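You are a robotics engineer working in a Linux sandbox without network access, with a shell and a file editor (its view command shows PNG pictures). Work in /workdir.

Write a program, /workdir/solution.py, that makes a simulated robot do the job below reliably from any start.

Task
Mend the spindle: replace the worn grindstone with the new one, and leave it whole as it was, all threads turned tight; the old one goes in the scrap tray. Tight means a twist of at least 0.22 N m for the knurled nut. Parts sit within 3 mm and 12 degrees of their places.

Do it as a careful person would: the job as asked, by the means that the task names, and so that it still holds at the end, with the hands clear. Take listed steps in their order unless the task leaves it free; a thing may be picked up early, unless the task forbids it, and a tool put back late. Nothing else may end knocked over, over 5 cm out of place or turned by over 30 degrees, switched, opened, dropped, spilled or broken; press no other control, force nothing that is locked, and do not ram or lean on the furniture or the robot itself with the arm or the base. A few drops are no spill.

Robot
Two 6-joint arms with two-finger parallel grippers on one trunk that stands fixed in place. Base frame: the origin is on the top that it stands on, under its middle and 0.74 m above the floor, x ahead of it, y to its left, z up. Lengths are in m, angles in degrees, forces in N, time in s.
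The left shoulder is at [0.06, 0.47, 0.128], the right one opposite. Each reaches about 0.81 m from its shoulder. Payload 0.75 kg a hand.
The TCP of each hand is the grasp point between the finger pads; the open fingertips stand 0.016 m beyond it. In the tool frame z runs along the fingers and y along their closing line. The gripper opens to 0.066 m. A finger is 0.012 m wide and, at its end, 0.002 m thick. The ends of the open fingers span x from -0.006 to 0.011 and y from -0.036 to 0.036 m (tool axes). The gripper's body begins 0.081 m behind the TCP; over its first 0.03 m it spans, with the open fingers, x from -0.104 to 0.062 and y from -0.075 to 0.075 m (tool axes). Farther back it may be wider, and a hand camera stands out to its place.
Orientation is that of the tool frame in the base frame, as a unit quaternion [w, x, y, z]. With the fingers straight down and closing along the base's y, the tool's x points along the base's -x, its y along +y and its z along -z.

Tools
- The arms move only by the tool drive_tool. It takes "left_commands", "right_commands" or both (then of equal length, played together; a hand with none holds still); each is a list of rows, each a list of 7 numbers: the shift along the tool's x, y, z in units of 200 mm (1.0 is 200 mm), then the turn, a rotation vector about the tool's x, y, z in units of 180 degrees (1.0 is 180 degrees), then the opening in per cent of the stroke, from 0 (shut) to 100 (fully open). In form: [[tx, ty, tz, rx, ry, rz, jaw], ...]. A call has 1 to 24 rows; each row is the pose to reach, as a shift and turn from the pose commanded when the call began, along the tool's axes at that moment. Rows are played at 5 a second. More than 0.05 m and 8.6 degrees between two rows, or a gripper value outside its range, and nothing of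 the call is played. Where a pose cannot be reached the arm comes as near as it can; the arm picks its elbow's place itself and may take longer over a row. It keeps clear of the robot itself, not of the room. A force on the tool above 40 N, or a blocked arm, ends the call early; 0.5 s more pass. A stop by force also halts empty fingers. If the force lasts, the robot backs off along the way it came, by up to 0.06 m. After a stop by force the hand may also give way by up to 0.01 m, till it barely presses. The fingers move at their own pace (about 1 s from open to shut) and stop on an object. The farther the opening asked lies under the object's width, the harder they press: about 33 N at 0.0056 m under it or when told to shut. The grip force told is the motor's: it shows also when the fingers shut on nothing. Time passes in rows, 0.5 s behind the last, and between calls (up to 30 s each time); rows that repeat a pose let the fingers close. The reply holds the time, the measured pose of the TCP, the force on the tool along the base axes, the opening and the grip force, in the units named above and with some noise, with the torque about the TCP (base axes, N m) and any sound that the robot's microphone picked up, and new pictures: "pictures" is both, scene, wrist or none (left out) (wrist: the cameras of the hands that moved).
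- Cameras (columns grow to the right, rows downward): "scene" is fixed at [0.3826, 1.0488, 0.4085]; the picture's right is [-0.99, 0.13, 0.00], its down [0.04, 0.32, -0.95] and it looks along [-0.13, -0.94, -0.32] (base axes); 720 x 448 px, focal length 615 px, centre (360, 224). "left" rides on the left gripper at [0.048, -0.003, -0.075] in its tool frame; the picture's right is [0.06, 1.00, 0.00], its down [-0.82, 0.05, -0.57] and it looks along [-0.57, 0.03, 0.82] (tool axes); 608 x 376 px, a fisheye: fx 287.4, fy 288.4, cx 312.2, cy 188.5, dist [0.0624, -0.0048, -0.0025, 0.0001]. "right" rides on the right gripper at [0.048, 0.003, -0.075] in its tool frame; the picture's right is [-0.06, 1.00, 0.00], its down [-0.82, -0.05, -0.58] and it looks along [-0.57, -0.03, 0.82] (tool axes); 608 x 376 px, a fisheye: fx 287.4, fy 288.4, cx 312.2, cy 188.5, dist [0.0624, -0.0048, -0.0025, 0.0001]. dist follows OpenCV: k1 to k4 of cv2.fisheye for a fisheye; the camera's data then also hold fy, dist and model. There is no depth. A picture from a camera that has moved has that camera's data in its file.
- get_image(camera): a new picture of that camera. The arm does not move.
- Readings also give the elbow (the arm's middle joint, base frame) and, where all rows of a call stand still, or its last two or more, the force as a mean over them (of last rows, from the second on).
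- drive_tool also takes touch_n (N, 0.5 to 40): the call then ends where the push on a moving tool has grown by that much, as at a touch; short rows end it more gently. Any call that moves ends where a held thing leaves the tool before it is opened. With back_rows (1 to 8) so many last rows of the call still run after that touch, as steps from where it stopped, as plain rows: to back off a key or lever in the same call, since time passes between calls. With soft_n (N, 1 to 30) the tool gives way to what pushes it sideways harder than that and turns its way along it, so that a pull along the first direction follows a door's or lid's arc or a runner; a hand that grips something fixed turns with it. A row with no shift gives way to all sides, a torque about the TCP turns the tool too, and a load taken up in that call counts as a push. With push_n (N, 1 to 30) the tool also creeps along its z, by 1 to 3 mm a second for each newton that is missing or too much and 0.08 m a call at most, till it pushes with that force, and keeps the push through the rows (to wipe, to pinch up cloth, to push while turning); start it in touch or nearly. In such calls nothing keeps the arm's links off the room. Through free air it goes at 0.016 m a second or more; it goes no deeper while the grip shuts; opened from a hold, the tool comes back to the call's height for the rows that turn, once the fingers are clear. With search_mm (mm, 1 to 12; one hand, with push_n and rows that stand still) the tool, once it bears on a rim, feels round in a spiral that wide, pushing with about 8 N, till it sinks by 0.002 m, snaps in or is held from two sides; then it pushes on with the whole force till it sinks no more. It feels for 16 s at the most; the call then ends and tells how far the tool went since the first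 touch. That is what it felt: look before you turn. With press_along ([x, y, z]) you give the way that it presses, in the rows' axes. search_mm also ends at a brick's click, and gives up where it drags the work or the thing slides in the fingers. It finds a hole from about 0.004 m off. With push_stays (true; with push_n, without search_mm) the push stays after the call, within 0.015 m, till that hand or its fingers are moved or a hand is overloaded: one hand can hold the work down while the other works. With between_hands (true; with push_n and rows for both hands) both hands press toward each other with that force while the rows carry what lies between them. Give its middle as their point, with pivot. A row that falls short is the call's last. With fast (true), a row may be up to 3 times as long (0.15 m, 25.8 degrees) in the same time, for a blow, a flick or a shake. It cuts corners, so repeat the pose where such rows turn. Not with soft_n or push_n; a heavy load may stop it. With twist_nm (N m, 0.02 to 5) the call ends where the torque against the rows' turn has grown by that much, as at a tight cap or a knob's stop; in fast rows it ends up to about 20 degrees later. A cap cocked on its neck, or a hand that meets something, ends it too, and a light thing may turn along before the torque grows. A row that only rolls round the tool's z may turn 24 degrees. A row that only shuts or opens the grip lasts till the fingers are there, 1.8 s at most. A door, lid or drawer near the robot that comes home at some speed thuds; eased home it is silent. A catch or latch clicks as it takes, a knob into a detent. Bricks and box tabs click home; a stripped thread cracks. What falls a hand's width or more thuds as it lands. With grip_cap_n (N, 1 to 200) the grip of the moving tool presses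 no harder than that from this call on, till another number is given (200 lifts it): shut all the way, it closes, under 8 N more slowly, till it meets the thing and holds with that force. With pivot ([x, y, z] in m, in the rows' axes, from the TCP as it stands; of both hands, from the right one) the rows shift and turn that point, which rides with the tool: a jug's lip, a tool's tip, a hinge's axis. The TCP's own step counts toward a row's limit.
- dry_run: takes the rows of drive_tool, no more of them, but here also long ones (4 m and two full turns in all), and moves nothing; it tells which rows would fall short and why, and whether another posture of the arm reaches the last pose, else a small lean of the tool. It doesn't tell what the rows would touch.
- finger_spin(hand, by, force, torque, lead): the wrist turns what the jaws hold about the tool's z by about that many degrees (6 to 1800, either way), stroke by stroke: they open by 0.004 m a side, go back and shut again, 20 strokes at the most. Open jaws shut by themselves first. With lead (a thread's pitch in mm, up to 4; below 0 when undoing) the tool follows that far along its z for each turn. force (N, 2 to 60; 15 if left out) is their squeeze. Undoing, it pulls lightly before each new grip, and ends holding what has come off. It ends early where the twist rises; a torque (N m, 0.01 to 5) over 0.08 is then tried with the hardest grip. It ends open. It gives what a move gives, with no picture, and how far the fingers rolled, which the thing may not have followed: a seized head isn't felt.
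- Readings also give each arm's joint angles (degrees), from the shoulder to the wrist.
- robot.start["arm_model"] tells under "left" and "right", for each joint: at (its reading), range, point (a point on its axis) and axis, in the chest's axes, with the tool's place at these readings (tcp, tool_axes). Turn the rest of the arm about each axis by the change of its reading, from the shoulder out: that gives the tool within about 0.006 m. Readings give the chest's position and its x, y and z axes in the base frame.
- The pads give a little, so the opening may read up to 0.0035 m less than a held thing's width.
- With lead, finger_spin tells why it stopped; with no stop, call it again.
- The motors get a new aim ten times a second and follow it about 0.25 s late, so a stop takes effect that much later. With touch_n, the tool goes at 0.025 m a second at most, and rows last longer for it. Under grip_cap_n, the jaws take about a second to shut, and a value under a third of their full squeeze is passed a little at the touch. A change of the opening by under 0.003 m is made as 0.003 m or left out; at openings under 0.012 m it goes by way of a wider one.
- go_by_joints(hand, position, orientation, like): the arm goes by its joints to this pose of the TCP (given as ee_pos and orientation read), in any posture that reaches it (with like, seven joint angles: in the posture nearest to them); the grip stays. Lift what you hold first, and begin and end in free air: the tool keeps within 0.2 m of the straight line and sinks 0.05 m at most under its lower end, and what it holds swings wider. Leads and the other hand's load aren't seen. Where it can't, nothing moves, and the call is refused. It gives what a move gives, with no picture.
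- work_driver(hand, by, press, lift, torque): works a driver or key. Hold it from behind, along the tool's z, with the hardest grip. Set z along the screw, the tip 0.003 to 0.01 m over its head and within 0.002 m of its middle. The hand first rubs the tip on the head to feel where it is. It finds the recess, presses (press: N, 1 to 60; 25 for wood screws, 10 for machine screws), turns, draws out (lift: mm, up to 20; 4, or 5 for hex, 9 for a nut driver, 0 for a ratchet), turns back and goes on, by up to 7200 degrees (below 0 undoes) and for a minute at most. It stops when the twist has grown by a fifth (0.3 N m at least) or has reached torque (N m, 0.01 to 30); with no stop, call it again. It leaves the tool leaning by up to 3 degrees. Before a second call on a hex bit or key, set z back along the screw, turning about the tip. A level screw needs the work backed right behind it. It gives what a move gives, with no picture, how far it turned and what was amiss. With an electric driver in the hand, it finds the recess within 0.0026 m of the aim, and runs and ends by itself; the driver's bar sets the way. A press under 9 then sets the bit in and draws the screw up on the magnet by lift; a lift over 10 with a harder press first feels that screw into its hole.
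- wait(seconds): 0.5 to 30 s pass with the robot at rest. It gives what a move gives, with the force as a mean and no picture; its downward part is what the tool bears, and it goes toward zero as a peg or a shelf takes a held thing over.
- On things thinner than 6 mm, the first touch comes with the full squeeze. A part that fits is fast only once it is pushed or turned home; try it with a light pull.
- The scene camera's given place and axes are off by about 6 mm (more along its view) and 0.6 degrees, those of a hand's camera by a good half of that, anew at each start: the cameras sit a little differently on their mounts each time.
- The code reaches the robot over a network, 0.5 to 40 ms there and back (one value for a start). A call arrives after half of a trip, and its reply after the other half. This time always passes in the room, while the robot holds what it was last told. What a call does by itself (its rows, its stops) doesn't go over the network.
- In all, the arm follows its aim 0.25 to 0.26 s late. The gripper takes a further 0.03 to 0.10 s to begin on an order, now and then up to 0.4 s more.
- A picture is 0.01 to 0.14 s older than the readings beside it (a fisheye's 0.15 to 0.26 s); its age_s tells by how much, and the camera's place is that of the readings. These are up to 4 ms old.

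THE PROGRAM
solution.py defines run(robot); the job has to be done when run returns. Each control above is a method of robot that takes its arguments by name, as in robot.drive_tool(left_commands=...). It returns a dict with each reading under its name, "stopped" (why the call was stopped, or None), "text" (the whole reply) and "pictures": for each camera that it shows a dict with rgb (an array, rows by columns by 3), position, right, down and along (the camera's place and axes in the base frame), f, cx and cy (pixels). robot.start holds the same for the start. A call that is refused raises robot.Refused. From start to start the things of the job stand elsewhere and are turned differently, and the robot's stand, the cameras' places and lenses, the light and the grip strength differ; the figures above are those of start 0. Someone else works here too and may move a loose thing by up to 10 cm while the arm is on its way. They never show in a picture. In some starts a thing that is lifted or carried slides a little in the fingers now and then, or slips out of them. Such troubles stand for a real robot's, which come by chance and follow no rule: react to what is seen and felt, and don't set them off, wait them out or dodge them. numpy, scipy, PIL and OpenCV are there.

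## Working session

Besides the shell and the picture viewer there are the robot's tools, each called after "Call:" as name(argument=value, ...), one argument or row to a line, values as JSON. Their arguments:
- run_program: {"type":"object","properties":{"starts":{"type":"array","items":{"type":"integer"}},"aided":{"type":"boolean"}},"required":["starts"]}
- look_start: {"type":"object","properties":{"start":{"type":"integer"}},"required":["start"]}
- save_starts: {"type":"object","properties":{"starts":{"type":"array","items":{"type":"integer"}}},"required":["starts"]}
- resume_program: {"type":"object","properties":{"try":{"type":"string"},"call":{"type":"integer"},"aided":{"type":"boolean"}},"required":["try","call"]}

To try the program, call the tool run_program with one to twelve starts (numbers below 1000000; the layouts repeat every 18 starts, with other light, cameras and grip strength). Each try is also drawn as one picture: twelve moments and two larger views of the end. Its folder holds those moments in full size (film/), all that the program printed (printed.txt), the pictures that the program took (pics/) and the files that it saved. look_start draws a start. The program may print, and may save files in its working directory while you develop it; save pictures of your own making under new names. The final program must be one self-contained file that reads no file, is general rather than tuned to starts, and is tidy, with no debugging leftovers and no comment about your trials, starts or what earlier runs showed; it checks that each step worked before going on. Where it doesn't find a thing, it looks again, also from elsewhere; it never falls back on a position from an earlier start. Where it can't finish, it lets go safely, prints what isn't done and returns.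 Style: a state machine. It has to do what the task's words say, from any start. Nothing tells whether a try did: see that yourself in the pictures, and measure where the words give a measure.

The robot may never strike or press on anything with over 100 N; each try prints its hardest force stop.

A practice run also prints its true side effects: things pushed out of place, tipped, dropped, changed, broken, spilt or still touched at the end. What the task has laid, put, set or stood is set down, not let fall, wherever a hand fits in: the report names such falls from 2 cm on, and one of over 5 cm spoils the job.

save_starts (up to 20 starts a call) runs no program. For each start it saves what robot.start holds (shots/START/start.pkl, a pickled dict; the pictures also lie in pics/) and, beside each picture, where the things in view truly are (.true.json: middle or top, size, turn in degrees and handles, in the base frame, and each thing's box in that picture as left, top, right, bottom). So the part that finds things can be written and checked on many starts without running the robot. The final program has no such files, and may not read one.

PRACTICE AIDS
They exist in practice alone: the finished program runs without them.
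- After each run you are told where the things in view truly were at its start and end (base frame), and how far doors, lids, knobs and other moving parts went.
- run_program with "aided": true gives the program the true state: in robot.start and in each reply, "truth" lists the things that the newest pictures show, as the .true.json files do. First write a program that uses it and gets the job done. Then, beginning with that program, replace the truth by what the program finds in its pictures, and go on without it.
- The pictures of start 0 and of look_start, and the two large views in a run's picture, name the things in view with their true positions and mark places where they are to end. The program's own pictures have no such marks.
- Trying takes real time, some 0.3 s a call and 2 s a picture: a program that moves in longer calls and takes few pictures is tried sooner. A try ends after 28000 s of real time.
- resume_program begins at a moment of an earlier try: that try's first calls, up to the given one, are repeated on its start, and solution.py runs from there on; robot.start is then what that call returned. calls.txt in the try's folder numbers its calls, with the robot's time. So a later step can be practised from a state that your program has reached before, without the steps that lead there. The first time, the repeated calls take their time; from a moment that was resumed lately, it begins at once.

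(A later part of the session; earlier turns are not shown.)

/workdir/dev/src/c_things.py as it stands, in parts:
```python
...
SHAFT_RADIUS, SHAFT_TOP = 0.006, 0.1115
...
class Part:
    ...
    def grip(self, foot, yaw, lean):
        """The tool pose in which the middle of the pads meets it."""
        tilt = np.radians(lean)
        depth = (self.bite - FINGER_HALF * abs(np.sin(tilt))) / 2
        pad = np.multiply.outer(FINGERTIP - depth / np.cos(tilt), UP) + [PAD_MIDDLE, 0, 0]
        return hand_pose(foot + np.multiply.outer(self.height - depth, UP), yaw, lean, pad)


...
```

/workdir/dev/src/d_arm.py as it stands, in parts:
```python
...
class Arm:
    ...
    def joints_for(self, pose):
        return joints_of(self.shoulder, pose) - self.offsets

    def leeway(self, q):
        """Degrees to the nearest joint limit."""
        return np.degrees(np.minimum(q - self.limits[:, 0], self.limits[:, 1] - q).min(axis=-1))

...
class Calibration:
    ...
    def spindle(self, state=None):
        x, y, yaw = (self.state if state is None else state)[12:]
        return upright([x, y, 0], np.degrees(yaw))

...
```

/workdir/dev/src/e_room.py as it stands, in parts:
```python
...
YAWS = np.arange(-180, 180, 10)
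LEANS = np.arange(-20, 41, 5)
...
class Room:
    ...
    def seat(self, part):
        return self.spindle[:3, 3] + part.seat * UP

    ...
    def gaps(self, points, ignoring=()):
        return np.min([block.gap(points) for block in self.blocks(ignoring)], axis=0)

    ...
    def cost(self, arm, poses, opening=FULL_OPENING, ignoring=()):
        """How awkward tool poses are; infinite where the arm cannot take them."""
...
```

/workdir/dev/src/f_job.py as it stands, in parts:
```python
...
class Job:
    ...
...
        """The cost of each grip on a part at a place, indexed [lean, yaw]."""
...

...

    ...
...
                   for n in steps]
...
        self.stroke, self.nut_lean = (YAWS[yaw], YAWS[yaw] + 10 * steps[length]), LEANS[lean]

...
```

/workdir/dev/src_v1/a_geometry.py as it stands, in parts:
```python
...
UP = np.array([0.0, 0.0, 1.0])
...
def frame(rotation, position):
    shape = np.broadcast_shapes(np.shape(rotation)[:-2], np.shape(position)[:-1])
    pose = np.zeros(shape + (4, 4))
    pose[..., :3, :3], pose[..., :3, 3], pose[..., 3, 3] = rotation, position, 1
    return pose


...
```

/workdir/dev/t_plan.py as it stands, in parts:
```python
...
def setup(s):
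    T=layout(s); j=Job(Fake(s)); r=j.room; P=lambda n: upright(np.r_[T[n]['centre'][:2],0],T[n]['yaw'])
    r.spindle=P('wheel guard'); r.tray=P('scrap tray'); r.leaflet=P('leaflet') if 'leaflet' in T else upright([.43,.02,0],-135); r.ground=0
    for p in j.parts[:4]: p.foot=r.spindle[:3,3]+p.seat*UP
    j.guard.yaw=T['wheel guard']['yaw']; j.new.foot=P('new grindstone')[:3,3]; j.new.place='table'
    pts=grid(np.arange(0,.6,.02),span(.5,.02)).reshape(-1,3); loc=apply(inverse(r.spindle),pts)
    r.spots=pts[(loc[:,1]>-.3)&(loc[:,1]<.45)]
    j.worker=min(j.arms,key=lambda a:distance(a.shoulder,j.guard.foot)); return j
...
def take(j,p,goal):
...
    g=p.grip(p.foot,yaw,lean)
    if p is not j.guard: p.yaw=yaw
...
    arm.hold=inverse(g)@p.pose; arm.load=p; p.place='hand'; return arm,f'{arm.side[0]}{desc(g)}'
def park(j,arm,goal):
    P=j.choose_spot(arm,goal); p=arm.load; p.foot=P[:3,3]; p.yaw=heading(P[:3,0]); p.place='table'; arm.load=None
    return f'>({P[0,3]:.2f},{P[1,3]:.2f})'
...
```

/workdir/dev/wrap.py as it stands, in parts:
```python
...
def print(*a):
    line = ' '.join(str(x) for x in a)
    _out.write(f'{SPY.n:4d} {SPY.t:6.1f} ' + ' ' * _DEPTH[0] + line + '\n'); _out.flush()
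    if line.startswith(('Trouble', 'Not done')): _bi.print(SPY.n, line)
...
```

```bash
                    part, arm.load = arm.load, None
                    part.place, part.foot = 'lost', (arm.pose() @ arm.hold)[:3, 3] * [1, 1, 0]
            if not arm.load and arm.opening < FULL_OPENING:
                arm.set_fingers(FULL_OPENING)

    def leave(self):
        """Set down whatever is held, and take both hands out of the way."""
        self.attempt(self.recover)
        for arm in self.arms:
            if arm.load:
                self.attempt(self.park, arm, 'table')
            if arm.load:
                self.attempt(arm.lower, raised(arm.pose(), -(arm.pose() @ arm.hold)[2, 3] - 0.01))
                self.attempt(self.let_go, arm, 'table')
        for arm in self.arms:
            self.attempt(self.retire, arm)

    # ------------------------------------------------------------------------------- states

    def survey(self):
        self.views = []
        shift = 0.02 * (self.setbacks[State.SURVEY] + self.setbacks[State.GAUGE])
        for arm in self.arms:
            pictures = []
            for x, y, yaw, lean in SURVEY:
                point = [x + shift, (y + shift * np.sin(130 * shift)) * arm.sign, 0.32]
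                self.go(arm, hand_pose(point, (yaw + 300 * shift) * arm.sign, lean))
                pictures.append(arm.picture())
            arm.fit_mount(pictures)
            self.views += [(arm, arm.photo_of(picture)) for picture in pictures]
        for part, height in ((self.guard, PLATE_TOP), (self.new, 0)):
            guesses = [guess for _, photo in self.views for guess in part_guesses(
                photo, part, photo.pose[:3, 3] * [1, 1, 0] + [0.05, 0, height], 0.4, 1)]
            score, pose = max(guesses, key=lambda guess: guess[0], default=(0, None))
            if score < 0.2:
                raise Setback(f'the {part.name} was not seen')
            part.foot = pose[:3, 3]
        self.new.place = 'table'
        self.place_tray([photo for _, photo in self.views], [0.3, 0], 0.55)

    def gauge(self):
        room, guard = self.room, self.guard
        self.worker = min(self.arms, key=lambda arm: distance(arm.shoulder, guard.foot))
        helper = next(arm for arm in self.arms if arm is not self.worker)
        calibration, looks = Calibration(self.arms, guard), []
        for arm, slant in ((helper, 25), (self.worker, 30), (self.worker, 12)):
            point, side = guard.foot + 0.05 * UP, 70 * self.setbacks[State.GAUGE] + arm.sign * 110
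            if arm is helper and self.look_costs(arm, point, slant, side)[1].min() > 5:
                continue
            photo = self.look_at(arm, point, slant, side)
            if calibration.learn(arm, photo, guard.foot):
                guard.foot = calibration.spindle()[:3, 3] + PLATE_TOP * UP
                looks = looks or [v for v in self.views if calibration.learn(*v, guard.foot)]
                looks.append((arm, photo))
            elif arm is self.worker:
                print('The spindle does not show clearly')
                return State.SURVEY if self.setbacks[State.GAUGE] % 2 else State.GAUGE
        self.gauged = list(calibration.last_joints)
        axis, yaw = calibration.spindle()[:3, 3], heading(calibration.spindle()[:3, 0])
        fits = sum(guard_fit(arm.place_photo(photo), guard, axis + PLATE_TOP * UP, [yaw, yaw + 180])
                   for arm, photo in looks)
        guard.yaw = wrapped(yaw + 180 * np.argmax(fits))
        room.spindle = upright(axis, guard.yaw)
        for part in room.stack():
            part.foot = room.seat(part)
        photos = [arm.place_photo(photo) for arm, photo in self.views + looks[-1:]
                  if arm in self.gauged]
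        self.place_tray(photos, room.tray[:2, 3], 0.09)
        known = [block.hull(0.012) for block in room.blocks()]
        room.leaflet, room.ground = find_leaflet(photos, axis, known), 0
        points = grid(np.arange(0, 0.6, 0.005), span(0.5, 0.005))
        bare = blur(bare_table(photos, axis, points), 4) > 0.96
        room.spots = points[::4, ::4][bare[::4, ::4]]
        self.choose_stroke()

    def guard_off(self):
        self.take_off(self.guard)

    def nut_off(self):
        nut = self.nut
        if nut.place == 'lost':
            self.seek(nut)
        if nut.place == 'spindle':
            self.unscrew()
        self.take_off(nut)

    def flange_off(self):
        self.take_off(self.flange)

    def worn_out(self):
        if self.worn.place != 'tray':
            self.let_go(self.bring(self.worn, 'tray'), 'tray')
        self.check_tray()

    def new_in(self):
        self.put_on(self.new)

    def flange_on(self):
        self.put_on(self.flange)

    def nut_on(self):
        arm, nut = self.worker, self.nut
        if nut.place == 'lost':
            self.seek(nut)
        if nut.place == 'spindle':
            self.grip_nut(self.stroke[1])
        else:
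            self.bring(nut, 'spindle')
            nut.foot = (arm.pose() @ arm.hold)[:3, 3]
        self.roll_nut(max(self.stroke[0] - self.stroke[1], -200), twist_nm=0.2)
        if arm.comes_up(10):
            arm.load, nut.place = nut, 'hand'
            arm.move(0.02, pace=0.01)
            raise Setback('the nut has not caught the thread')
        arm.load, nut.place = None, 'spindle'

    def nut_down(self):
        for _ in range(self.most_strokes()):
            near_seat = self.nut_rise() < 0.0015 + PITCH * (self.stroke[1] - self.stroke[0]) / 360
            pace = ROW_TURN if near_seat else self.nut_pace()
            if self.turn_nut(*self.stroke[::-1], turn=pace, twist_nm=0.2):
                if self.nut_rise() < 0.003:
                    return State.NUT_TIGHT
                break
        print('The nut does not come to its seat, and is taken off for a new start')
        self.unscrew()
        return State.NUT_ON

    def nut_tight(self):
        arm, nut = self.worker, self.nut
        self.grip_nut(self.stroke[1])
        at_rest, twist, straining = arm.twist(), 0, 0
        for _ in range(25):
            arm.move(0, -1.2, nut.foot)
            twist = max(twist, at_rest - arm.twist())
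            straining += twist > 0.15
            if twist >= FIRM or straining > 7:
                break
        arm.move(0, 1.0, nut.foot)
        arm.set_fingers(nut.opening)
        if not straining:
            return State.NUT_DOWN
        if twist < TIGHT:
            raise Setback(f'the nut took only {twist:.2f} N m')
        arm.move(nut.bite + 0.025, pace=0.012)

    def guard_on(self):
        self.put_on(self.guard)

    def check(self):
        guard, spindle = self.guard, self.room.spindle
        self.face_guard()
        turned = abs(wrapped(guard.yaw - heading(spindle[:3, 0])))
        if distance(guard.foot, spindle[:3, 3]) > 0.006 or turned > 12:
            print('The guard does not sit in its place')
            self.take(guard, 'spindle')
            return State.GUARD_ON

    # ------------------------------------------------------------------------------ looking

    def go(self, arm, pose):
        for other in self.arms:
            if other is not arm:
                self.retire(other)
        self.room.travel(arm, pose)

    def retire(self, arm):
        if np.linalg.norm((arm.pose() - arm.rest_pose)[:3, 3]) > 0.07:
            self.room.travel(arm, arm.rest_pose)

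    def look_costs(self, arm, point, slant=0, side=None):
        """Tool poses that show a point, best from `slant` degrees toward the heading `side`."""
        sights = SIGHTS_PAST_LOAD if arm.load else SIGHTS
        poses = hand_pose(point, YAWS, np.c_[np.arange(-30, 41, 10)], sights[:, None, None])
        eye = (poses @ arm.mount)[..., :3, 3] - point
        askew = np.degrees(np.arctan2(distance(eye, [0, 0]), eye[..., 2])) - slant
        costs = self.room.cost(arm, poses) + (askew / 20) ** 2 + 2 * np.linalg.norm(eye, axis=-1)
        costs += angle_between(poses, arm.pose()) / 200
        if side is not None:
            costs += (wrapped(heading(eye) - side) / 50) ** 2
        return poses, costs

    def look_at(self, arm, point, slant=0, side=None):
        """Take a photo of a point, with the given arm or else with the one that sees it best."""
        arm = arm or min(self.arms, key=lambda each: self.look_costs(each, point)[1].min()
                         + distance(each.pose()[:3, 3], point))
        if not arm.load and arm.opening < FULL_OPENING:
            arm.set_fingers(FULL_OPENING)
        poses, costs = self.look_costs(arm, point, slant, side)
        self.go(arm, poses[cheapest(costs)])
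        return self.check_hold(arm, arm.load) if arm.load else arm.photo()

    def spot(self, photo, part, near, reach):
        """Look for a part in a photo, and note where it stands.  Returns whether it is there."""
        others = [other.foot for other in self.parts
                  if other is not part and other.place in ('table', 'tray')]
        for score, pose in part_guesses(photo, part, near, reach):
            if score > part.faintest and all(distance(pose[:3, 3], foot) > 0.02 for foot in others):
                pose, quality = fit_part(photo, part, pose, spread(0.1, [0.002, 0.002, 0.003]))
                if quality > 0.3:
                    part.foot = pose[:3, 3]
                    return True
        return False

    def track(self, photo, part):
        """Measure anew where a part on the spindle is.  Returns whether it is there."""
        pose, quality = fit_part(photo, part, part.pose, spread(0.1, 0.002), search=12)
        if quality > 0.3:
            part.foot = pose[:3, 3]
        return quality > 0.3

    def seek(self, part):
        """Find a part that is not where it was: look there, then farther and farther around."""
        last, seat = part.foot * [1, 1, 0], self.room.seat(part)
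        part.place = 'lost'
        if distance(last, seat) < 0.03:
            part.place, part.foot = 'spindle', seat + THREAD_LENGTH * UP * (part is self.nut)
            if self.track(self.look_at(self.worker, part.foot + part.height * UP, 15), part):
                return
            part.place, part.foot = 'lost', last
        rings = [circle(r, 0, count)[:, :3] for r, count in ((0, 1), (0.15, 5), (0.3, 9))]
        for point in last + np.vstack(rings):
            if min(self.look_costs(arm, point)[1].min() for arm in self.arms) < 8:
                photo = self.look_at(None, point)
                if self.spot(photo, part, point, 0.2) or self.spot(
                        photo, part, self.room.seat(self.guard), PLATE_HALF[0]):
                    part.place = 'table'
                    return
        raise Setback(f'the {part.name} is not to be seen')

    def place_tray(self, photos, near, reach):
        pose, share = max((find_tray(photo, near, reach) for photo in photos), key=lambda f: f[1])
        if share < 0.5:
            raise Setback('the tray was not seen')
        self.room.tray = pose

    def face_guard(self):
        """Look at the guard's open side, to learn where it stands and how it is turned."""
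        guard, yaws = self.guard, np.arange(-180, 180)
        for turn in (0, 45, -45, 120, -120):
            photo = self.look_at(None, guard.foot + 0.05 * UP, 32, guard.yaw - 90 + turn)
            if not self.spot(photo, guard, guard.foot, 0.12):
                self.seek(guard)
                continue
            fits = guard_fit(photo, guard, guard.foot, yaws)
            best = np.argmax(fits)
            if fits[best] - fits[abs(wrapped(yaws - yaws[best])) > 15].max() > 1.5:
                guard.yaw = yaws[best]
                return
        raise Setback('the open side of the guard does not show')

    def find_shaft(self, arm, pose):
        """Look past the load, with the hand turned as in `pose`.  Returns the shaft's top."""
        room, part = self.room, arm.load
        top = raised(room.spindle, SHAFT_TOP)
        sights = np.array([[0.017, side * (part.radius + 0.035), z]
                           for z in (0.07, 0.09) for side in (-1, 1)])
        poses = frame(pose[:3, :3], top[:3, 3] - sights @ pose[:3, :3].T)
        costs = room.cost(arm, poses, part.width) + 20 * sights[:, 2]
        for pose in poses[np.argsort(costs)[:np.isfinite(costs).sum()]]:
            self.go(arm, pose)
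            photo = self.check_hold(arm, part)
            outline = spindle_outline(photo, room.spindle, room.stack())
            outline[:, 2] -= SHAFT_TOP
            fit = align(photo, outline, top, spread([0.3, 0.3, 1], 0.003), search=14)
            if fit.quality() > 0.4:
                return fit.pose[:3, 3]
        raise Setback('the shaft does not show')

    def check_hold(self, arm, part):
        """Measure how a part sits between the fingers.  Returns the photo, the part masked."""
        photo, tool = arm.photo(), arm.pose()
        pose, quality = fit_part(photo, part, tool @ arm.hold, spread(0.1, 0.003), search=14)
        tipped, better = fit_part(photo, part, pose, spread([6, 6, 0.1], 0.003), search=8)
        if better > quality + 0.1 and angle_between(tipped, pose) > 3:
            pose, quality = tipped, better
        if quality < 0.3 or not arm.grips(part):
            raise Setback(f'the {part.name} does not sit well in the hand')
        arm.hold = inverse(tool) @ pose
        mask_part(photo, part, pose)
        return photo

    def check_tray(self):
        """See that the worn stone lies in the tray."""
        room, worn = self.room, self.worn
        photo = self.look_at(None, worn.foot)
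        if not self.spot(photo, worn, worn.foot, 0.12):
            self.seek(worn)
            photo = self.look_at(None, worn.foot)
        mask_part(photo, worn, worn.pose)
        self.place_tray([photo], room.tray[:2, 3], 0.15)
        inside = abs(inverse(room.tray) @ worn.pose)[:2, 3] < TRAY_HALF - worn.radius + 0.008
        worn.place = 'tray' if inside.all() else 'table'
        if worn.place != 'tray':
            raise Setback('the worn stone does not lie in the tray')

    # ----------------------------------------------------------------------------- planning

    def grip_costs(self, arm, part, foot):
        """The cost of each grip on a part at a place, indexed [lean, yaw]."""
        return self.room.handling_cost(arm, part, part.grip(foot, YAWS, np.c_[LEANS]), foot)

    def fitting_costs(self, arm, part, poses):
        """The cost of tool poses for fitting a part.  Guard and nut go on as they came off."""
        costs = self.room.handling_cost(arm, part, poses, self.room.seat(part))
        if part.stance is None:
            return costs + (0 if arm is self.worker else 1 if arm in self.gauged else np.inf)
        possible = np.isfinite(costs) & (arm is self.worker)
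        return np.where(possible, (angle_between(poses, part.stance) / 4.5) ** 2, np.inf)

    def onward_costs(self, arm, part, goal):
        """For each grip on a part as it stands, the cost of reaching its goal with that grip."""
        costs = np.zeros((len(LEANS), len(YAWS)))
        if goal == 'tray':
            costs = self.grip_costs(arm, part, self.room.tray[:3, 3] + TRAY_FLOOR * UP)
        elif goal == 'spindle':
            turn = heading(part.home[:3, 0]) - part.yaw if part is self.guard else 0
            poses = part.grip(self.room.seat(part), YAWS + turn, np.c_[LEANS])
            costs = self.fitting_costs(arm, part, poses)
        return costs if part is self.guard else np.tile(costs.min(axis=1)[:, None], len(YAWS))

    def choose_stroke(self):
        """Decide at which lean, and between which yaws, the hand is to turn the nut."""
        costs, steps = self.grip_costs(self.worker, self.nut, self.nut.foot), np.arange(5, 29)
        strokes = [np.mean([np.roll(costs, -k, axis=1) for k in range(n + 1)], axis=0) + 20 / n
                   for n in steps]
        length, lean, yaw = cheapest(np.array(strokes))
        self.stroke, self.nut_lean = (YAWS[yaw], YAWS[yaw] + 10 * steps[length]), LEANS[lean]

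    def choose_grip(self, part, goal):
        """The arm, yaw and lean with which to take a part."""
        arms, costs = [self.worker] if part.place == 'spindle' else self.arms, []
        for arm in arms:
            onward = self.onward_costs(arm, part, goal)
            onward[onward > 2 * RELAY] = 2 * RELAY * (1 + 2 * part.relays)
            costs.append(onward + self.grip_costs(arm, part, part.foot))
        arm, lean, yaw = cheapest(np.array(costs))
        return arms[arm], YAWS[yaw], LEANS[lean]

    def choose_spot(self, arm, goal):
        """The pose in which to park the load, so that it can be taken on to its goal."""
        room, part = self.room, arm.load
        spots = room.spots[room.gaps(room.spots) > part.radius + 0.025]
        spots = spots[distance(spots, part.foot) > 0.04 * (part.foot[2] < 0.01)]
        costs = 4 * distance(spots, room.spindle[:3, 3])
        for other in self.parts:
            if other is not part and other.place != 'lost':
                wanted = 0.19 if self.guard in (part, other) else 0.12
                costs += 15 * np.maximum(wanted - distance(spots, other.foot), 0)
        costs += 15 * np.maximum(0.1 + 0.7 * part.height - distance(spots, room.tray[:3, 3]), 0)
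        onward = [self.onward_costs(each, part, goal).min(axis=1) for each in self.arms]
        best = (np.inf, None)
        for k in np.argsort(costs):
            if costs[k] > best[0] - 1:
                break
            poses = upright(spots[k], part.yaw + YAWS)
            here = costs[k] + room.handling_cost(arm, part, poses @ inverse(arm.hold), spots[k])
            if here.min() < best[0]:
                here += min((self.grip_costs(each, part, spots[k]).min(axis=1) + later).min()
                            for each, later in zip(self.arms, onward))
                best = min(best, (here.min(), poses[np.argmin(here)]), key=lambda found: found[0])
        if best[1] is None:
            raise Setback(f'there is no place to set the {part.name} down')
        return best[1]

    # ----------------------------------------------------------------------------- handling

    def take_off(self, part):
        """Lift a part off the spindle and park it."""
        if part.place == 'lost':
            self.seek(part)
        if part.place != 'table':
            self.park(self.take(part, 'table'), 'spindle')

    def put_on(self, part):
        """Fit a part to the spindle, and see that it has stayed there."""
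        if part.place == 'lost':
            self.seek(part)
        if part.place != 'spindle' or part is self.guard:
            arm = self.bring(part, 'spindle')
            self.let_go(arm, 'spindle')
            if self.track(arm.photo(), part):
                return
        self.seek(part)
        if part.place != 'spindle':
            raise Setback(f'the {part.name} has not stayed on the spindle')

    def take(self, part, goal):
        """Get a part into a hand, wherever it is.  Returns the arm that has it."""
        for _ in range(6):
            if part.place == 'hand':
                return next(arm for arm in self.arms if arm.load is part)
            if part.place == 'lost':
                self.seek(part)
            if part is self.guard and part.home is not None:
                self.face_guard()
            arm, yaw, lean = self.choose_grip(part, goal)
            if self.take_hold(arm, part, yaw, lean):
                if part is self.guard and part.home is None:
                    part.home, part.stance = arm.pose() @ arm.hold, arm.pose()
                rise = CLEAR_HEIGHT - part.foot[2] if part.place == 'spindle' else 0.03
                arm.load, part.place = part, 'hand'
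                arm.move(rise, pace=0.012)
        raise Setback(f'the {part.name} keeps getting away')

    def take_hold(self, arm, part, yaw, lean):
        """Close the fingers on a part.  Returns False if it turns out to stand elsewhere."""
        clear, start = part.bite + 0.006, part.foot
        self.go(arm, raised(part.grip(start, yaw, lean), clear + 0.04))
        for reach in (0.12, 0.03, 0.03, 0.03):
            before, photo = part.foot, arm.photo()
            if not (self.track(photo, part) if part.place == 'spindle'
                    else self.spot(photo, part, before, reach)):
                part.place = 'lost'
            if part.place == 'lost' or distance(part.foot, start) > 0.025:
                return False
            grip = part.grip(part.foot, yaw, lean)
            if reach < 0.1 and distance(part.foot, before) < 0.0015:
                break
            arm.opening = part.opening
            arm.settle(raised(grip, clear))
        if not any(not arm.lower(grip, push) or arm.height() - grip[2, 3] < 0.0025
                   for push in (5, 7)):
            raise Setback(f'the fingers do not get round the {part.name}')
        arm.set_fingers(0)
        if not arm.grips(part):
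            raise Setback(f'the fingers have not closed on the {part.name}')
        if part is not self.guard:
            part.yaw = yaw
        arm.hold = inverse(arm.pose()) @ part.pose
        self.check_hold(arm, part)
        return True

    def bring(self, part, goal):
        """Carry a part till it bears on its goal.  Returns the arm, which still holds it."""
        for _ in range(3):
            arm = self.take(part, goal)
            if self.fit_on(arm) if goal == 'spindle' else self.lay_in_tray(arm):
                return arm
            self.park(arm, goal)
            part.relays += 1
        raise Setback(f'no hand gets the {part.name} to the {goal}')

    def fit_on(self, arm):
        """Lower the load onto the spindle.  Returns False if it needs another grip for that."""
        part = arm.load
        homes = part.home[None] if part is self.guard else upright(self.room.seat(part), YAWS)
        costs = self.fitting_costs(arm, part, homes @ inverse(arm.hold))
        if costs.min() > 2 * RELAY:
            return False
        home = homes[cheapest(costs)].copy()
        if part is not self.guard:
            shaft = self.find_shaft(arm, home @ inverse(arm.hold))
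            home[:3, 3] = shaft - (SHAFT_TOP - part.seat) * UP
        for shift in np.r_[np.zeros((1, 3)), circle(0.0018, 0, 5)[:, :3]]:
            self.go(arm, raised(home, CLEAR_HEIGHT - part.seat) @ inverse(arm.hold))
            self.check_hold(arm, part)
            if self.slide_on(arm, upright(shift) @ home @ inverse(arm.hold)):
                return True
            arm.move(CLEAR_HEIGHT - (arm.pose() @ arm.hold)[2, 3], pace=0.012)
        return False

    def slide_on(self, arm, seated):
        """Take the load down the shaft to the tool pose `seated`.  Returns if it got there."""
        part = arm.load
        arm.settle(raised(seated, SHAFT_TOP - part.seat + (0.008 if part is self.guard else 0.005)))
        end = raised(seated, THREAD_LENGTH if part is self.nut else 0)
        arrived = any(arm.lower(raised(end, -0.012), push) and abs(arm.height() - end[2, 3]) < 0.004
                      for push in (5, 9))
        if arrived and part is self.guard:
            return arm.press(seated, SNAP_FORCE) or not arm.comes_up(10)
        return arrived

    def lay_in_tray(self, arm):
        """Lower the load into the tray.  Returns False if it needs another grip for that."""
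        room = self.room
        for look in (False, True):
            if look:
                self.place_tray([self.look_at(arm, room.tray[:3, 3])], room.tray[:2, 3], 0.15)
            foot = room.tray[:3, 3] + TRAY_FLOOR * UP
            poses = upright(foot, YAWS)
            costs = room.handling_cost(arm, arm.load, poses @ inverse(arm.hold), foot)
            if costs.min() > 2 * RELAY:
                return False
        pose = poses[cheapest(costs)]
        if not shows_tray(self.hover(arm, pose), room.tray):
            raise Setback('the tray is not under the hand')
        self.set_down(arm, pose)
        return True

    def park(self, arm, goal):
        pose = self.choose_spot(arm, goal)
        self.hover(arm, pose)
        self.set_down(arm, pose)
        self.let_go(arm, 'table')

    def hover(self, arm, pose):
        """Bring the load just over a pose.  Returns a photo from there."""
        self.go(arm, raised(pose, 0.028) @ inverse(arm.hold))
        return self.check_hold(arm, arm.load)

    def set_down(self, arm, pose):
        """Lower the load till it stands."""
        standing = pose @ inverse(arm.hold)
        if not any(arm.lower(raised(standing, -0.018), push)
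                   and arm.height() - standing[2, 3] < 0.011 for push in (5, 7)):
            arm.load.foot = pose[:3, 3]
            raise Setback(f'the {arm.load.name} does not come to stand')

    def let_go(self, arm, place):
        part, pose = arm.load, arm.pose() @ arm.hold
        arm.set_fingers(part.opening)
        arm.load, part.place, part.foot, part.yaw = None, place, pose[:3, 3], heading(pose[:3, 0])
        arm.move(part.bite + 0.025, pace=0.012)

    # ------------------------------------------------------------------------------ the nut

    def most_strokes(self):
        return int(1.6 * 360 * THREAD_LENGTH / PITCH / (self.stroke[1] - self.stroke[0]))

    def nut_pace(self):
        return max(ROW_TURN, 18 - abs(self.nut_lean))

    def hand_yaw(self):
        middle = np.mean(self.stroke)
        return middle + wrapped(heading(-self.worker.pose()[:3, 0]) - middle)

    def nut_rise(self):
        return self.nut.foot[2] - self.nut.home[2, 3]

    def grip_nut(self, yaw):
        """Bring the open fingers round the nut at a yaw, centre them and close them."""
        arm, nut = self.worker, self.nut
        if np.linalg.norm((arm.pose() - nut.grip(nut.foot, self.hand_yaw(), self.nut_lean))[:3, 3]) > 0.008:
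            found = self.take_hold(arm, nut, yaw, self.nut_lean)
        else:
            arm.set_fingers(nut.opening)
            arm.move(0, yaw - self.hand_yaw(), nut.foot, turn=self.nut_pace(), rest=1)
            found = self.track(arm.photo(), nut)
            grip = nut.grip(nut.foot, yaw, self.nut_lean)
            for _ in range(3):
                if np.linalg.norm((arm.pose() - grip)[:3, 3]) > 0.0014:
                    arm.steer(grip)
            arm.set_fingers(0)
            arm.hold = inverse(arm.pose()) @ upright(nut.foot, yaw)
        if not found or not arm.grips(nut):
            nut.place = 'spindle'
            raise Setback('the fingers have not closed on the nut')

    def roll_nut(self, degrees, **options):
        """Turn the gripped nut along its thread.  Returns whether the twist ended the turn."""
        arm, start = self.worker, self.hand_yaw()
        options.setdefault('turn', self.nut_pace())
        stopped = arm.move(PITCH * degrees / 360, degrees, self.nut.foot, **options)
        self.nut.foot = self.nut.foot + PITCH * (self.hand_yaw() - start) / 360 * UP
        return stopped

    def turn_nut(self, start, end, **options):
        self.grip_nut(start)
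        return self.roll_nut(end - start, **options)

    def unscrew(self):
        """Turn the nut till it comes off, and lift it."""
        arm, nut = self.worker, self.nut
        if nut.home is None:
            self.grip_nut(self.stroke[0])
            nut.home = arm.pose() @ arm.hold
            nut.stance = nut.grip(nut.foot, self.stroke[1], self.nut_lean)
        for _ in range(self.most_strokes()):
            self.turn_nut(*self.stroke)
            if self.nut_rise() > 0.7 * THREAD_LENGTH and arm.comes_up(12):
                arm.load, nut.place = nut, 'hand'
                arm.move(0.02, pace=0.01)
                return
        raise Setback('the nut does not come off')


def run(robot):
    Job(robot).run()
E
python3 - <<'E'
def sub(path, old, new, count=1):
    s=open(path).read(); assert old in s, (path, old[:60]); open(path,'w').write(s.replace(old,new,count))
c='/workdir/dev/src/c_things.py'
sub(c,"    place: str = 'spindle'      #","    faintest: float = 0.22      # the least score of its rings in a photo\n    place: str = 'spindle'      #")
sub(c,"Part('worn stone', colour=None, **stone)","Part('worn stone', colour=None, faintest=0.12, **stone)")
w='/workdir/dev/wrap.py'
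sub(w,"'recover leave look_at seek face_guard take bring fit_on lay_in_tray park set_down check_seated check_tray retire_'","'recover leave look_at seek face_guard take bring fit_on slide_on lay_in_tray park set_down check_tray unscrew'")
sub(w,"""_trace(Job, 'choose_stances', lambda r, j: f'{j.worker.side} stroke {j.stroke} lean {j.nut_lean} ' + ' '.join(_desc(p.stance) for p in j.parts[:4]) + f' spindle""","""_trace(Job, 'find_shaft', lambda r, j, *a: 'off ' + _mm(r - j.room.spindle[:3, 3] - SHAFT_TOP * UP))
    _trace(Arm, 'press', lambda r, arm, pose, *a: 'miss ' + _mm((arm.pose() - pose)[:3, 3]) + f' F {[c[4]["left_wrist_force" if arm.side == "left" else "right_wrist_force"][2] for c in _LOG[-8:] if "t" in c[4]]}', False)
    _trace(Arm, 'comes_up', lambda r, arm, *a: f'F {[c[4][arm.side + "_wrist_force"][2] for c in _LOG[-5:] if "t" in c[4]]}', False)
    _trace(None, 'shows_tray', None, False)
    _trace(Job, 'choose_stroke', lambda r, j: f'{j.worker.side} gauged {[a.side for a in j.gauged]} stroke {j.stroke} lean {j.nut_lean} ' + f' spindle""")
sub(w,"""    _trace(Job, 'nut_comes_up', None, False)\n""","")
sub(w,"""f' offs {np.round(np.degrees(j.worker.offsets), 1)}'""" if False else """offs {np.round(np.degrees(j.worker.offsets), 1)}'""","""offs {np.round(np.degrees(j.arms[0].offsets), 2)} offs_r {np.round(np.degrees(j.arms[1].offsets), 2)}'""")
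t='/workdir/dev/t_plan.py'
s=open(t).read(); a=s.index('def take(j'); 
s=s[:a]+'''def take(j,p,goal):
    if p is j.nut and p.place=='spindle': arm,yaw,lean=j.worker,j.stroke[1],j.nut_lean
    else: arm,yaw,lean=j.choose_grip(p,goal)
    g=p.grip(p.foot,yaw,lean)
    if p is not j.guard: p.yaw=yaw
    if p in (j.guard,j.nut) and p.home is None: p.home,p.stance=p.pose,g
    arm.hold=inverse(g)@p.pose; arm.load=p; p.place='hand'; return arm,f'{arm.side[0]}{desc(g)}'
def park(j,arm,goal):
    P=j.choose_spot(arm,goal); p=arm.load; p.foot=P[:3,3]; p.yaw=heading(P[:3,0]); p.place='table'; arm.load=None
    return f'>({P[0,3]:.2f},{P[1,3]:.2f})'
if __name__=='__main__':
  for s in map(int,sys.argv[1:]) if sys.argv[1:] else range(18):
    j=setup(s); t0=time.time(); j.choose_stroke(); h=[a for a in j.arms if a is not j.worker][0]
    j.room.ground=LEAFLET_TOP-.01; hc=j.look_costs(h,j.guard.foot+.05*UP,25,h.sign*110)[1].min(); j.room.ground=0; j.gauged=[j.worker]+[h]*int(hc<=5)
    o=f'{s:2d} h{hc:.1f} stroke {j.stroke[0]}..{j.stroke[1]}/{j.nut_lean}'
    try:
        for p in (j.guard,j.nut,j.flange):
            a,d=take(j,p,'table'); o+=f' {p.name[0].upper()}:{d}'+park(j,a,'spindle')
        for p,goal in ((j.worn,'tray'),(j.new,'spindle'),(j.flange,'spindle'),(j.nut,'spindle'),(j.guard,'spindle')):
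            o+=f' {p.name[:3]}:'
            for k in range(3):
                a,d=take(j,p,goal); o+=d
                if goal=='tray':
                    foot=j.room.tray[:3,3]+.004*UP; c=j.room.handling_cost(a,p,upright(foot,YAWS)@inverse(a.hold),foot).min(); x=f'/{j.look_costs(a,foot)[1].min():.1f}'
                else:
                    homes=p.home[None] if p is j.guard else upright(j.room.seat(p),YAWS); foot=j.room.seat(p)
                    cs=j.fitting_costs(a,p,homes@inverse(a.hold)); c=cs.min(); R=(homes[np.argmin(cs)]@inverse(a.hold))[:3,:3]
                    sights=np.array([[.017,sd*(p.radius+.035),z] for z in (.07,.09) for sd in (-1,1)]); x='' if p is j.guard else f'/{j.room.cost(a,frame(R,j.room.spindle[:3,3]+SHAFT_TOP*UP-sights@R.T),p.width).min():.1f}'
                if c<=2*RELAY: o+=f'[{c:.1f}{x}]'; p.place=goal; p.foot=foot; a.load=None; break
                o+=park(j,a,goal); p.relays+=1
    except Setback as e: o+=' !!'+str(e)
    print(o,f'{time.time()-t0:.1f}s')
'''
open(t,'w').write(s)
E
dev/build.sh dev; ls /tmp/surv.pkl; cd dev; python3 t_plan.py
```

```text
1826 solution.py
/tmp/surv.pkl
 0 h1.6 stroke 160..440/0 G:l-60/-0>(0.20,0.36) N:l80/-0>(0.36,0.26) F:l-60/-0>(0.36,0.46) wor:l-60/5[0.1/2.4] new:l50/5[1.3/0.0] fla:l-30/-0[2.4/0.0] nut:l20/-0[0.0/0.2] gua:l-80/-0[0.0] 8.3s
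 1 h1.8 stroke 150..430/0 G:l-70/-0>(0.38,0.18) N:l70/-0>(0.22,0.32) F:l-70/-0>(0.26,0.44) wor:l-70/5[0.1/2.5] new:l-160/5[1.3/0.0] fla:l-20/-0[2.4/0.0] nut:l40/-0[0.0/0.2] gua:l-40/-0[0.0] 15.0s
 2 h1.6 stroke 160..440/0 G:l-60/-0>(0.44,0.20) N:l80/-0>(0.22,0.32) F:l-60/-0>(0.32,0.38) wor:l-60/5[0.1/2.4] new:l20/5[1.3/0.0] fla:l-0/-0[2.4/0.0] nut:l-10/-0[0.0/0.2] gua:l-40/-0[0.0] 15.2s
 3 h1.6 stroke -70..40/20 G:r-10/15>(0.28,-0.14) N:r40/20>(0.28,0.06) F:r-10/15>(0.28,-0.34) wor:r10/15[0.5/2.4] new:l-60/15[2.8/0.1] fla:r20/15[3.1/0.1] nut:r-40/20[0.0/0.0] gua:r50/15[0.0] 37.3s
 4 h1.8 stroke -60..90/10 G:l-10/10>(0.34,0.10) N:l90/10>(0.20,-0.04) F:l-10/10>(0.30,0.30) wor:l-0/10>(0.28,-0.08)r20/-0[0.0/2.4] new:l-30/10[1.5/0.0] fla:l-30/10[2.6/0.0] nut:l-20/10[0.0/0.2] gua:l-110/10[0.0] 23.6s
 5 h1.6 stroke 160..440/0 G:l-60/-0>(0.44,0.18) N:l80/-0>(0.26,0.04) F:l-60/-0>(0.22,0.34) wor:l-60/5[0.1/2.4] new:l-20/20[1.7/0.0] fla:l-20/-0[2.4/0.0] nut:l-60/-0[0.0/0.2] gua:l-40/-0[0.0] 18.4s
 6 h1.8 stroke -60..90/10 G:l-10/10>(0.34,0.10) N:l90/10>(0.20,-0.04) F:l-10/10>(0.32,0.30) wor:l-0/10>(0.28,-0.08)r20/-0[0.0/2.4] new:l-40/10[1.5/0.0] fla:l-30/10[2.6/0.0] nut:l-20/10[0.0/0.2] gua:l-110/10[0.0] 24.6s
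 7 h1.6 stroke 160..440/0 G:l-60/-0>(0.20,0.36) N:l80/-0>(0.36,0.26) F:l-60/-0>(0.36,0.46) wor:l-60/5[0.1/2.4] new:l40/25[2.1/0.5] fla:l-30/-0[2.4/0.0] nut:l20/-0[0.0/0.2] gua:l-80/-0[0.0] 8.5s
 8 h1.6 stroke 160..440/0 G:l-60/-0>(0.20,0.36) N:l80/-0>(0.36,0.26) F:l-60/-0>(0.48,0.26) wor:l-60/5[0.1/2.4] new:l20/20[1.8/0.3] fla:l-30/-0[2.4/0.0] nut:l20/-0[0.0/0.2] gua:l-80/-0[0.0] 11.2s
 9 h1.8 stroke -60..90/10 G:l-10/10>(0.34,0.10) N:l90/10>(0.14,0.24) F:l-10/10>(0.20,-0.06) wor:l-0/10>(0.28,-0.08)r20/-0[0.0/2.4] new:l-40/10[1.5/0.0] fla:l10/10[2.6/0.0] nut:l60/10[0.0/0.2] gua:l-110/10[0.0] 25.5s
10 h1.6 stroke 160..440/0 G:l-60/-0>(0.20,0.36) N:l80/-0>(0.38,0.22) F:l-60/-0>(0.36,0.46) wor:l-60/5[0.1/2.4] new:l30/20[1.7/0.0] fla:l-30/-0[2.4/0.0] nut:l40/-0[0.0/0.2] gua:l-80/-0[0.0] 14.5s
11 h1.6 stroke 150..430/0 G:l-50/5>(0.10,0.28) N:l70/-0>(0.30,0.16) F:l-50/5>(0.26,0.38) wor:l-50/5[0.1/2.4] new:r-20/40[6.4/inf] fla:l-40/5[2.4/0.0] nut:l40/-0[0.0/0.2] gua:l10/5[0.0] 18.0s
12 h1.6 stroke 160..440/0 G:l-60/-0>(0.20,0.36) N:l80/-0>(0.36,0.26) F:l-60/-0>(0.24,0.02) wor:l-60/5[0.1/2.4] new:l-10/20[1.7/0.0] fla:l-110/-0[2.4/0.0] nut:l60/-0[0.0/0.2] gua:l-80/-0[0.0] 8.0s
13 h1.4 stroke -90..80/10 G:r-10/5>(0.20,-0.24) N:r80/10>(0.32,-0.04) F:r-10/5>(0.44,-0.10) wor:r10/10[0.2/2.4] new:l-0/10[2.7/0.1] fla:r40/5[2.7/0.1] nut:r30/10[0.0/0.1] gua:r60/5[0.0] 26.0s
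14 h1.6 stroke 160..440/0 G:l-60/-0>(0.20,0.36) N:l80/-0>(0.38,0.22) F:l-60/-0>(0.20,0.04) wor:l-60/5[0.1/2.4] new:l40/30[2.4/0.0] fla:l-120/-0[2.4/0.0] nut:l40/-0[0.0/0.2] gua:l-80/-0[0.0] 9.9s
15 h1.8 stroke -60..90/10 G:l-10/10>(0.34,0.10) N:l90/10>(0.20,0.24) F:l-10/10>(0.20,-0.06) wor:l-0/10>(0.28,-0.08)r20/-0[0.0/2.4] new:l-10/10[1.5/0.0] fla:l10/10[2.6/0.0] nut:l50/10[0.0/0.2] gua:l-110/10[0.0] 30.4s
16 h1.6 stroke 160..440/0 G:l-60/-0>(0.20,0.36) N:l80/-0>(0.36,0.26) F:l-60/-0>(0.20,0.04) wor:l-60/5[0.1/2.4] new:l20/30[2.5/0.4] fla:l-120/-0[2.4/0.0] nut:l60/-0[0.0/0.2] gua:l-80/-0[0.0] 7.6s
17 h1.1 stroke -80..200/0 G:r60/-0>(0.42,-0.18) N:r-160/-0>(0.44,-0.48) F:r60/-0>(0.58,-0.50) wor:r60/5[0.7/2.4] new:l20/25[3.3/0.1] fla:r-20/5[2.4/0.0] nut:r-40/-0[0.0/0.2] gua:r40/-0[0.0] 11.3s
```

```bash
cd /workdir/dev; cat > t_11.py <<'E'
from t_plan import *
j=setup(11); j.choose_stroke(); j.gauged=j.arms
for p in (j.guard,j.nut,j.flange):
    a,d=take(j,p,'table'); print(park(j,a,'spindle'))
j.worn.place='tray'; j.worn.foot=j.room.tray[:3,3]+.004*UP
print(j.room.tray[:3,3],j.room.leaflet[:3,3],j.new.foot)
r=j.arms[1]; p=j.new
g=j.grip_costs(r,p,p.foot); f=j.fitting_costs(r,p,p.grip(j.room.seat(p),YAWS,np.c_[LEANS]))
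for k,l in enumerate(LEANS): print(l,'grip',np.round(g[k].min(),1),YAWS[np.isfinite(g[k])],'fit',np.round(f[k].min(),1),YAWS[np.isfinite(f[k])])
top=j.room.spindle[:3,3]+SHAFT_TOP*UP
for yaw in YAWS[np.isfinite(f[-1])]:
    R=p.grip(top,yaw,40)[:3,:3]
    sights=np.array([[x,y,z] for x in (.017,.035) for z in (.07,.1,.13) for y in (-.064,.064)])
    P=frame(R,top-sights@R.T); print(yaw,np.round(j.room.cost(r,P,p.width),1),np.round(r.leeway(r.joints_for(P)),0))
# relay possibilities
l=j.arms[0]
for s in j.room.spots[j.room.gaps(j.room.spots)>.054]:
    if abs(s[1])<.15 and s[0]<.4:
        a=j.grip_costs(r,p,s)[-1].min(); b=j.grip_costs(l,p,s).min()
        if a+b<14: print(s,round(a,1),round(b,1))
E
python3 t_11.py; python3 -m cProfile -s tottime t_plan.py 3 | head -25
```

```text
>(0.10,0.28)
>(0.30,0.16)
>(0.26,0.38)
[0.382 0.325 0.   ] [0.435 0.031 0.   ] [ 0.029 -0.114  0.   ]
-20 grip inf [] fit 4.9 [110 120 130 140]
-15 grip inf [] fit 4.4 [120 130]
-10 grip inf [] fit inf []
-5 grip inf [] fit inf []
0 grip inf [] fit inf []
5 grip inf [] fit inf []
10 grip inf [] fit inf []
15 grip inf [] fit 3.4 [-60 -50]
20 grip inf [] fit 3.0 [-70 -60 -50 -40]
25 grip inf [] fit 3.2 [-80 -70 -60 -50 -40]
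30 grip inf [] fit 3.9 [-80 -70 -60 -50 -40 -30]
35 grip inf [] fit 5.0 [-80 -70 -60 -50 -40 -30]
40 grip 4.0 [-40 -30 -20 -10   0  10] fit 6.4 [-90 -80 -70 -60 -50 -40 -30]
-90 [inf inf inf inf inf inf inf inf inf inf inf inf] [12. -6. 13. -5. 14. -5. 12. -5. 14. -5. 15. -4.]
-80 [inf inf inf inf inf 1.2 inf inf inf 1.5 inf 0.6] [14. -1. 16.  1. 18.  2. 16.  0. 17.  1. 19.  3.]
-70 [inf 1.2 inf 1.3 inf 1.7 inf inf inf inf inf 1.6] [16.  4. 18.  6. 20.  8. 18.  6. 19.  7. 21.  9.]
-60 [inf 2.2 inf inf inf inf inf inf inf inf inf inf] [17.  9. 19. 11. 21. 13. 19. 10. 21. 13. 23. 15.]
-50 [inf inf inf inf inf inf inf inf inf inf inf inf] [18. 12. 19. 15. 16. 17. 19. 14. 21. 16. 22. 19.]
-40 [inf inf inf inf inf inf inf inf inf inf inf inf] [-12.  15. -12.  17. -12.  20. -12.  17. -12.  19. -12.  21.]
-30 [inf inf inf inf inf inf inf inf inf inf inf inf] [-12.  17. -12.  19. -12.  21. -12.  18. -12.  21. -12.  23.]
[ 0.14 -0.1   0.  ] 3.8 7.4
[ 0.14 -0.08  0.  ] 4.0 6.0
[ 0.14 -0.06  0.  ] 4.7 5.6
 3 h1.6 stroke -70..40/20 G:r-10/15>(0.28,-0.14) N:r40/20>(0.28,0.06) F:r-10/15>(0.28,-0.34) wor:r10/15[0.5/2.4] new:l-60/15[2.8/0.1] fla:r20/15[3.1/0.1] nut:r-40/20[0.0/0.0] gua:r50/15[0.0] 37.3s
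         2731046 function calls (2707600 primitive calls) in 40.957 seconds

   Ordered by: internal time

   ncalls  tottime  percall  cumtime  percall filename:lineno(function)
    60104   19.910    0.000   23.343    0.000 e_room.py:20(gap)
    61024    3.113    0.000    3.113    0.000 {built-in method builtins.abs}
    75611    1.684    0.000    1.933    0.000 a_geometry.py:26(about)
     3681    1.439    0.000    2.718    0.001 a_geometry.py:131(joints_of)
    17742    1.125    0.000    1.125    0.000 {method 'reduce' of 'numpy.ufunc' objects}
     3677    0.798    0.000   35.599    0.010 e_room.py:95(cost)
        2    0.674    0.337    0.674    0.337 {built-in method _pickle.load}
     3677    0.646    0.000    4.041    0.001 e_room.py:37(arm_spheres)
     3678    0.619    0.000    0.671    0.000 a_geometry.py:52(apply)
    11802    0.540    0.000    0.899    0.000 _index_tricks_impl.py:344(__getitem__)
    38055    0.532    0.000    1.276    0.000 a_geometry.py:37(frame)
     3680    0.514    0.000    2.163    0.001 e_room.py:67(blocks)
     3677    0.486    0.000   31.413    0.009 e_room.py:90(arm_gaps)
     3679    0.373    0.000    1.430    0.000 a_geometry.py:124(pose_of)
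     3680    0.346    0.000   26.895    0.007 e_room.py:87(gaps)
     7356    0.303    0.000    0.674    0.000 a_geometry.py:119(elbow_of)
   117386    0.267    0.000    0.267    0.000 {built-in method numpy.zeros}
    38079    0.242    0.000    0.258    0.000 _stride_tricks_impl.py:413(_broadcast_shape)
      658    0.224    0.000    0.224    0.000 {built-in method marshal.loads}
```

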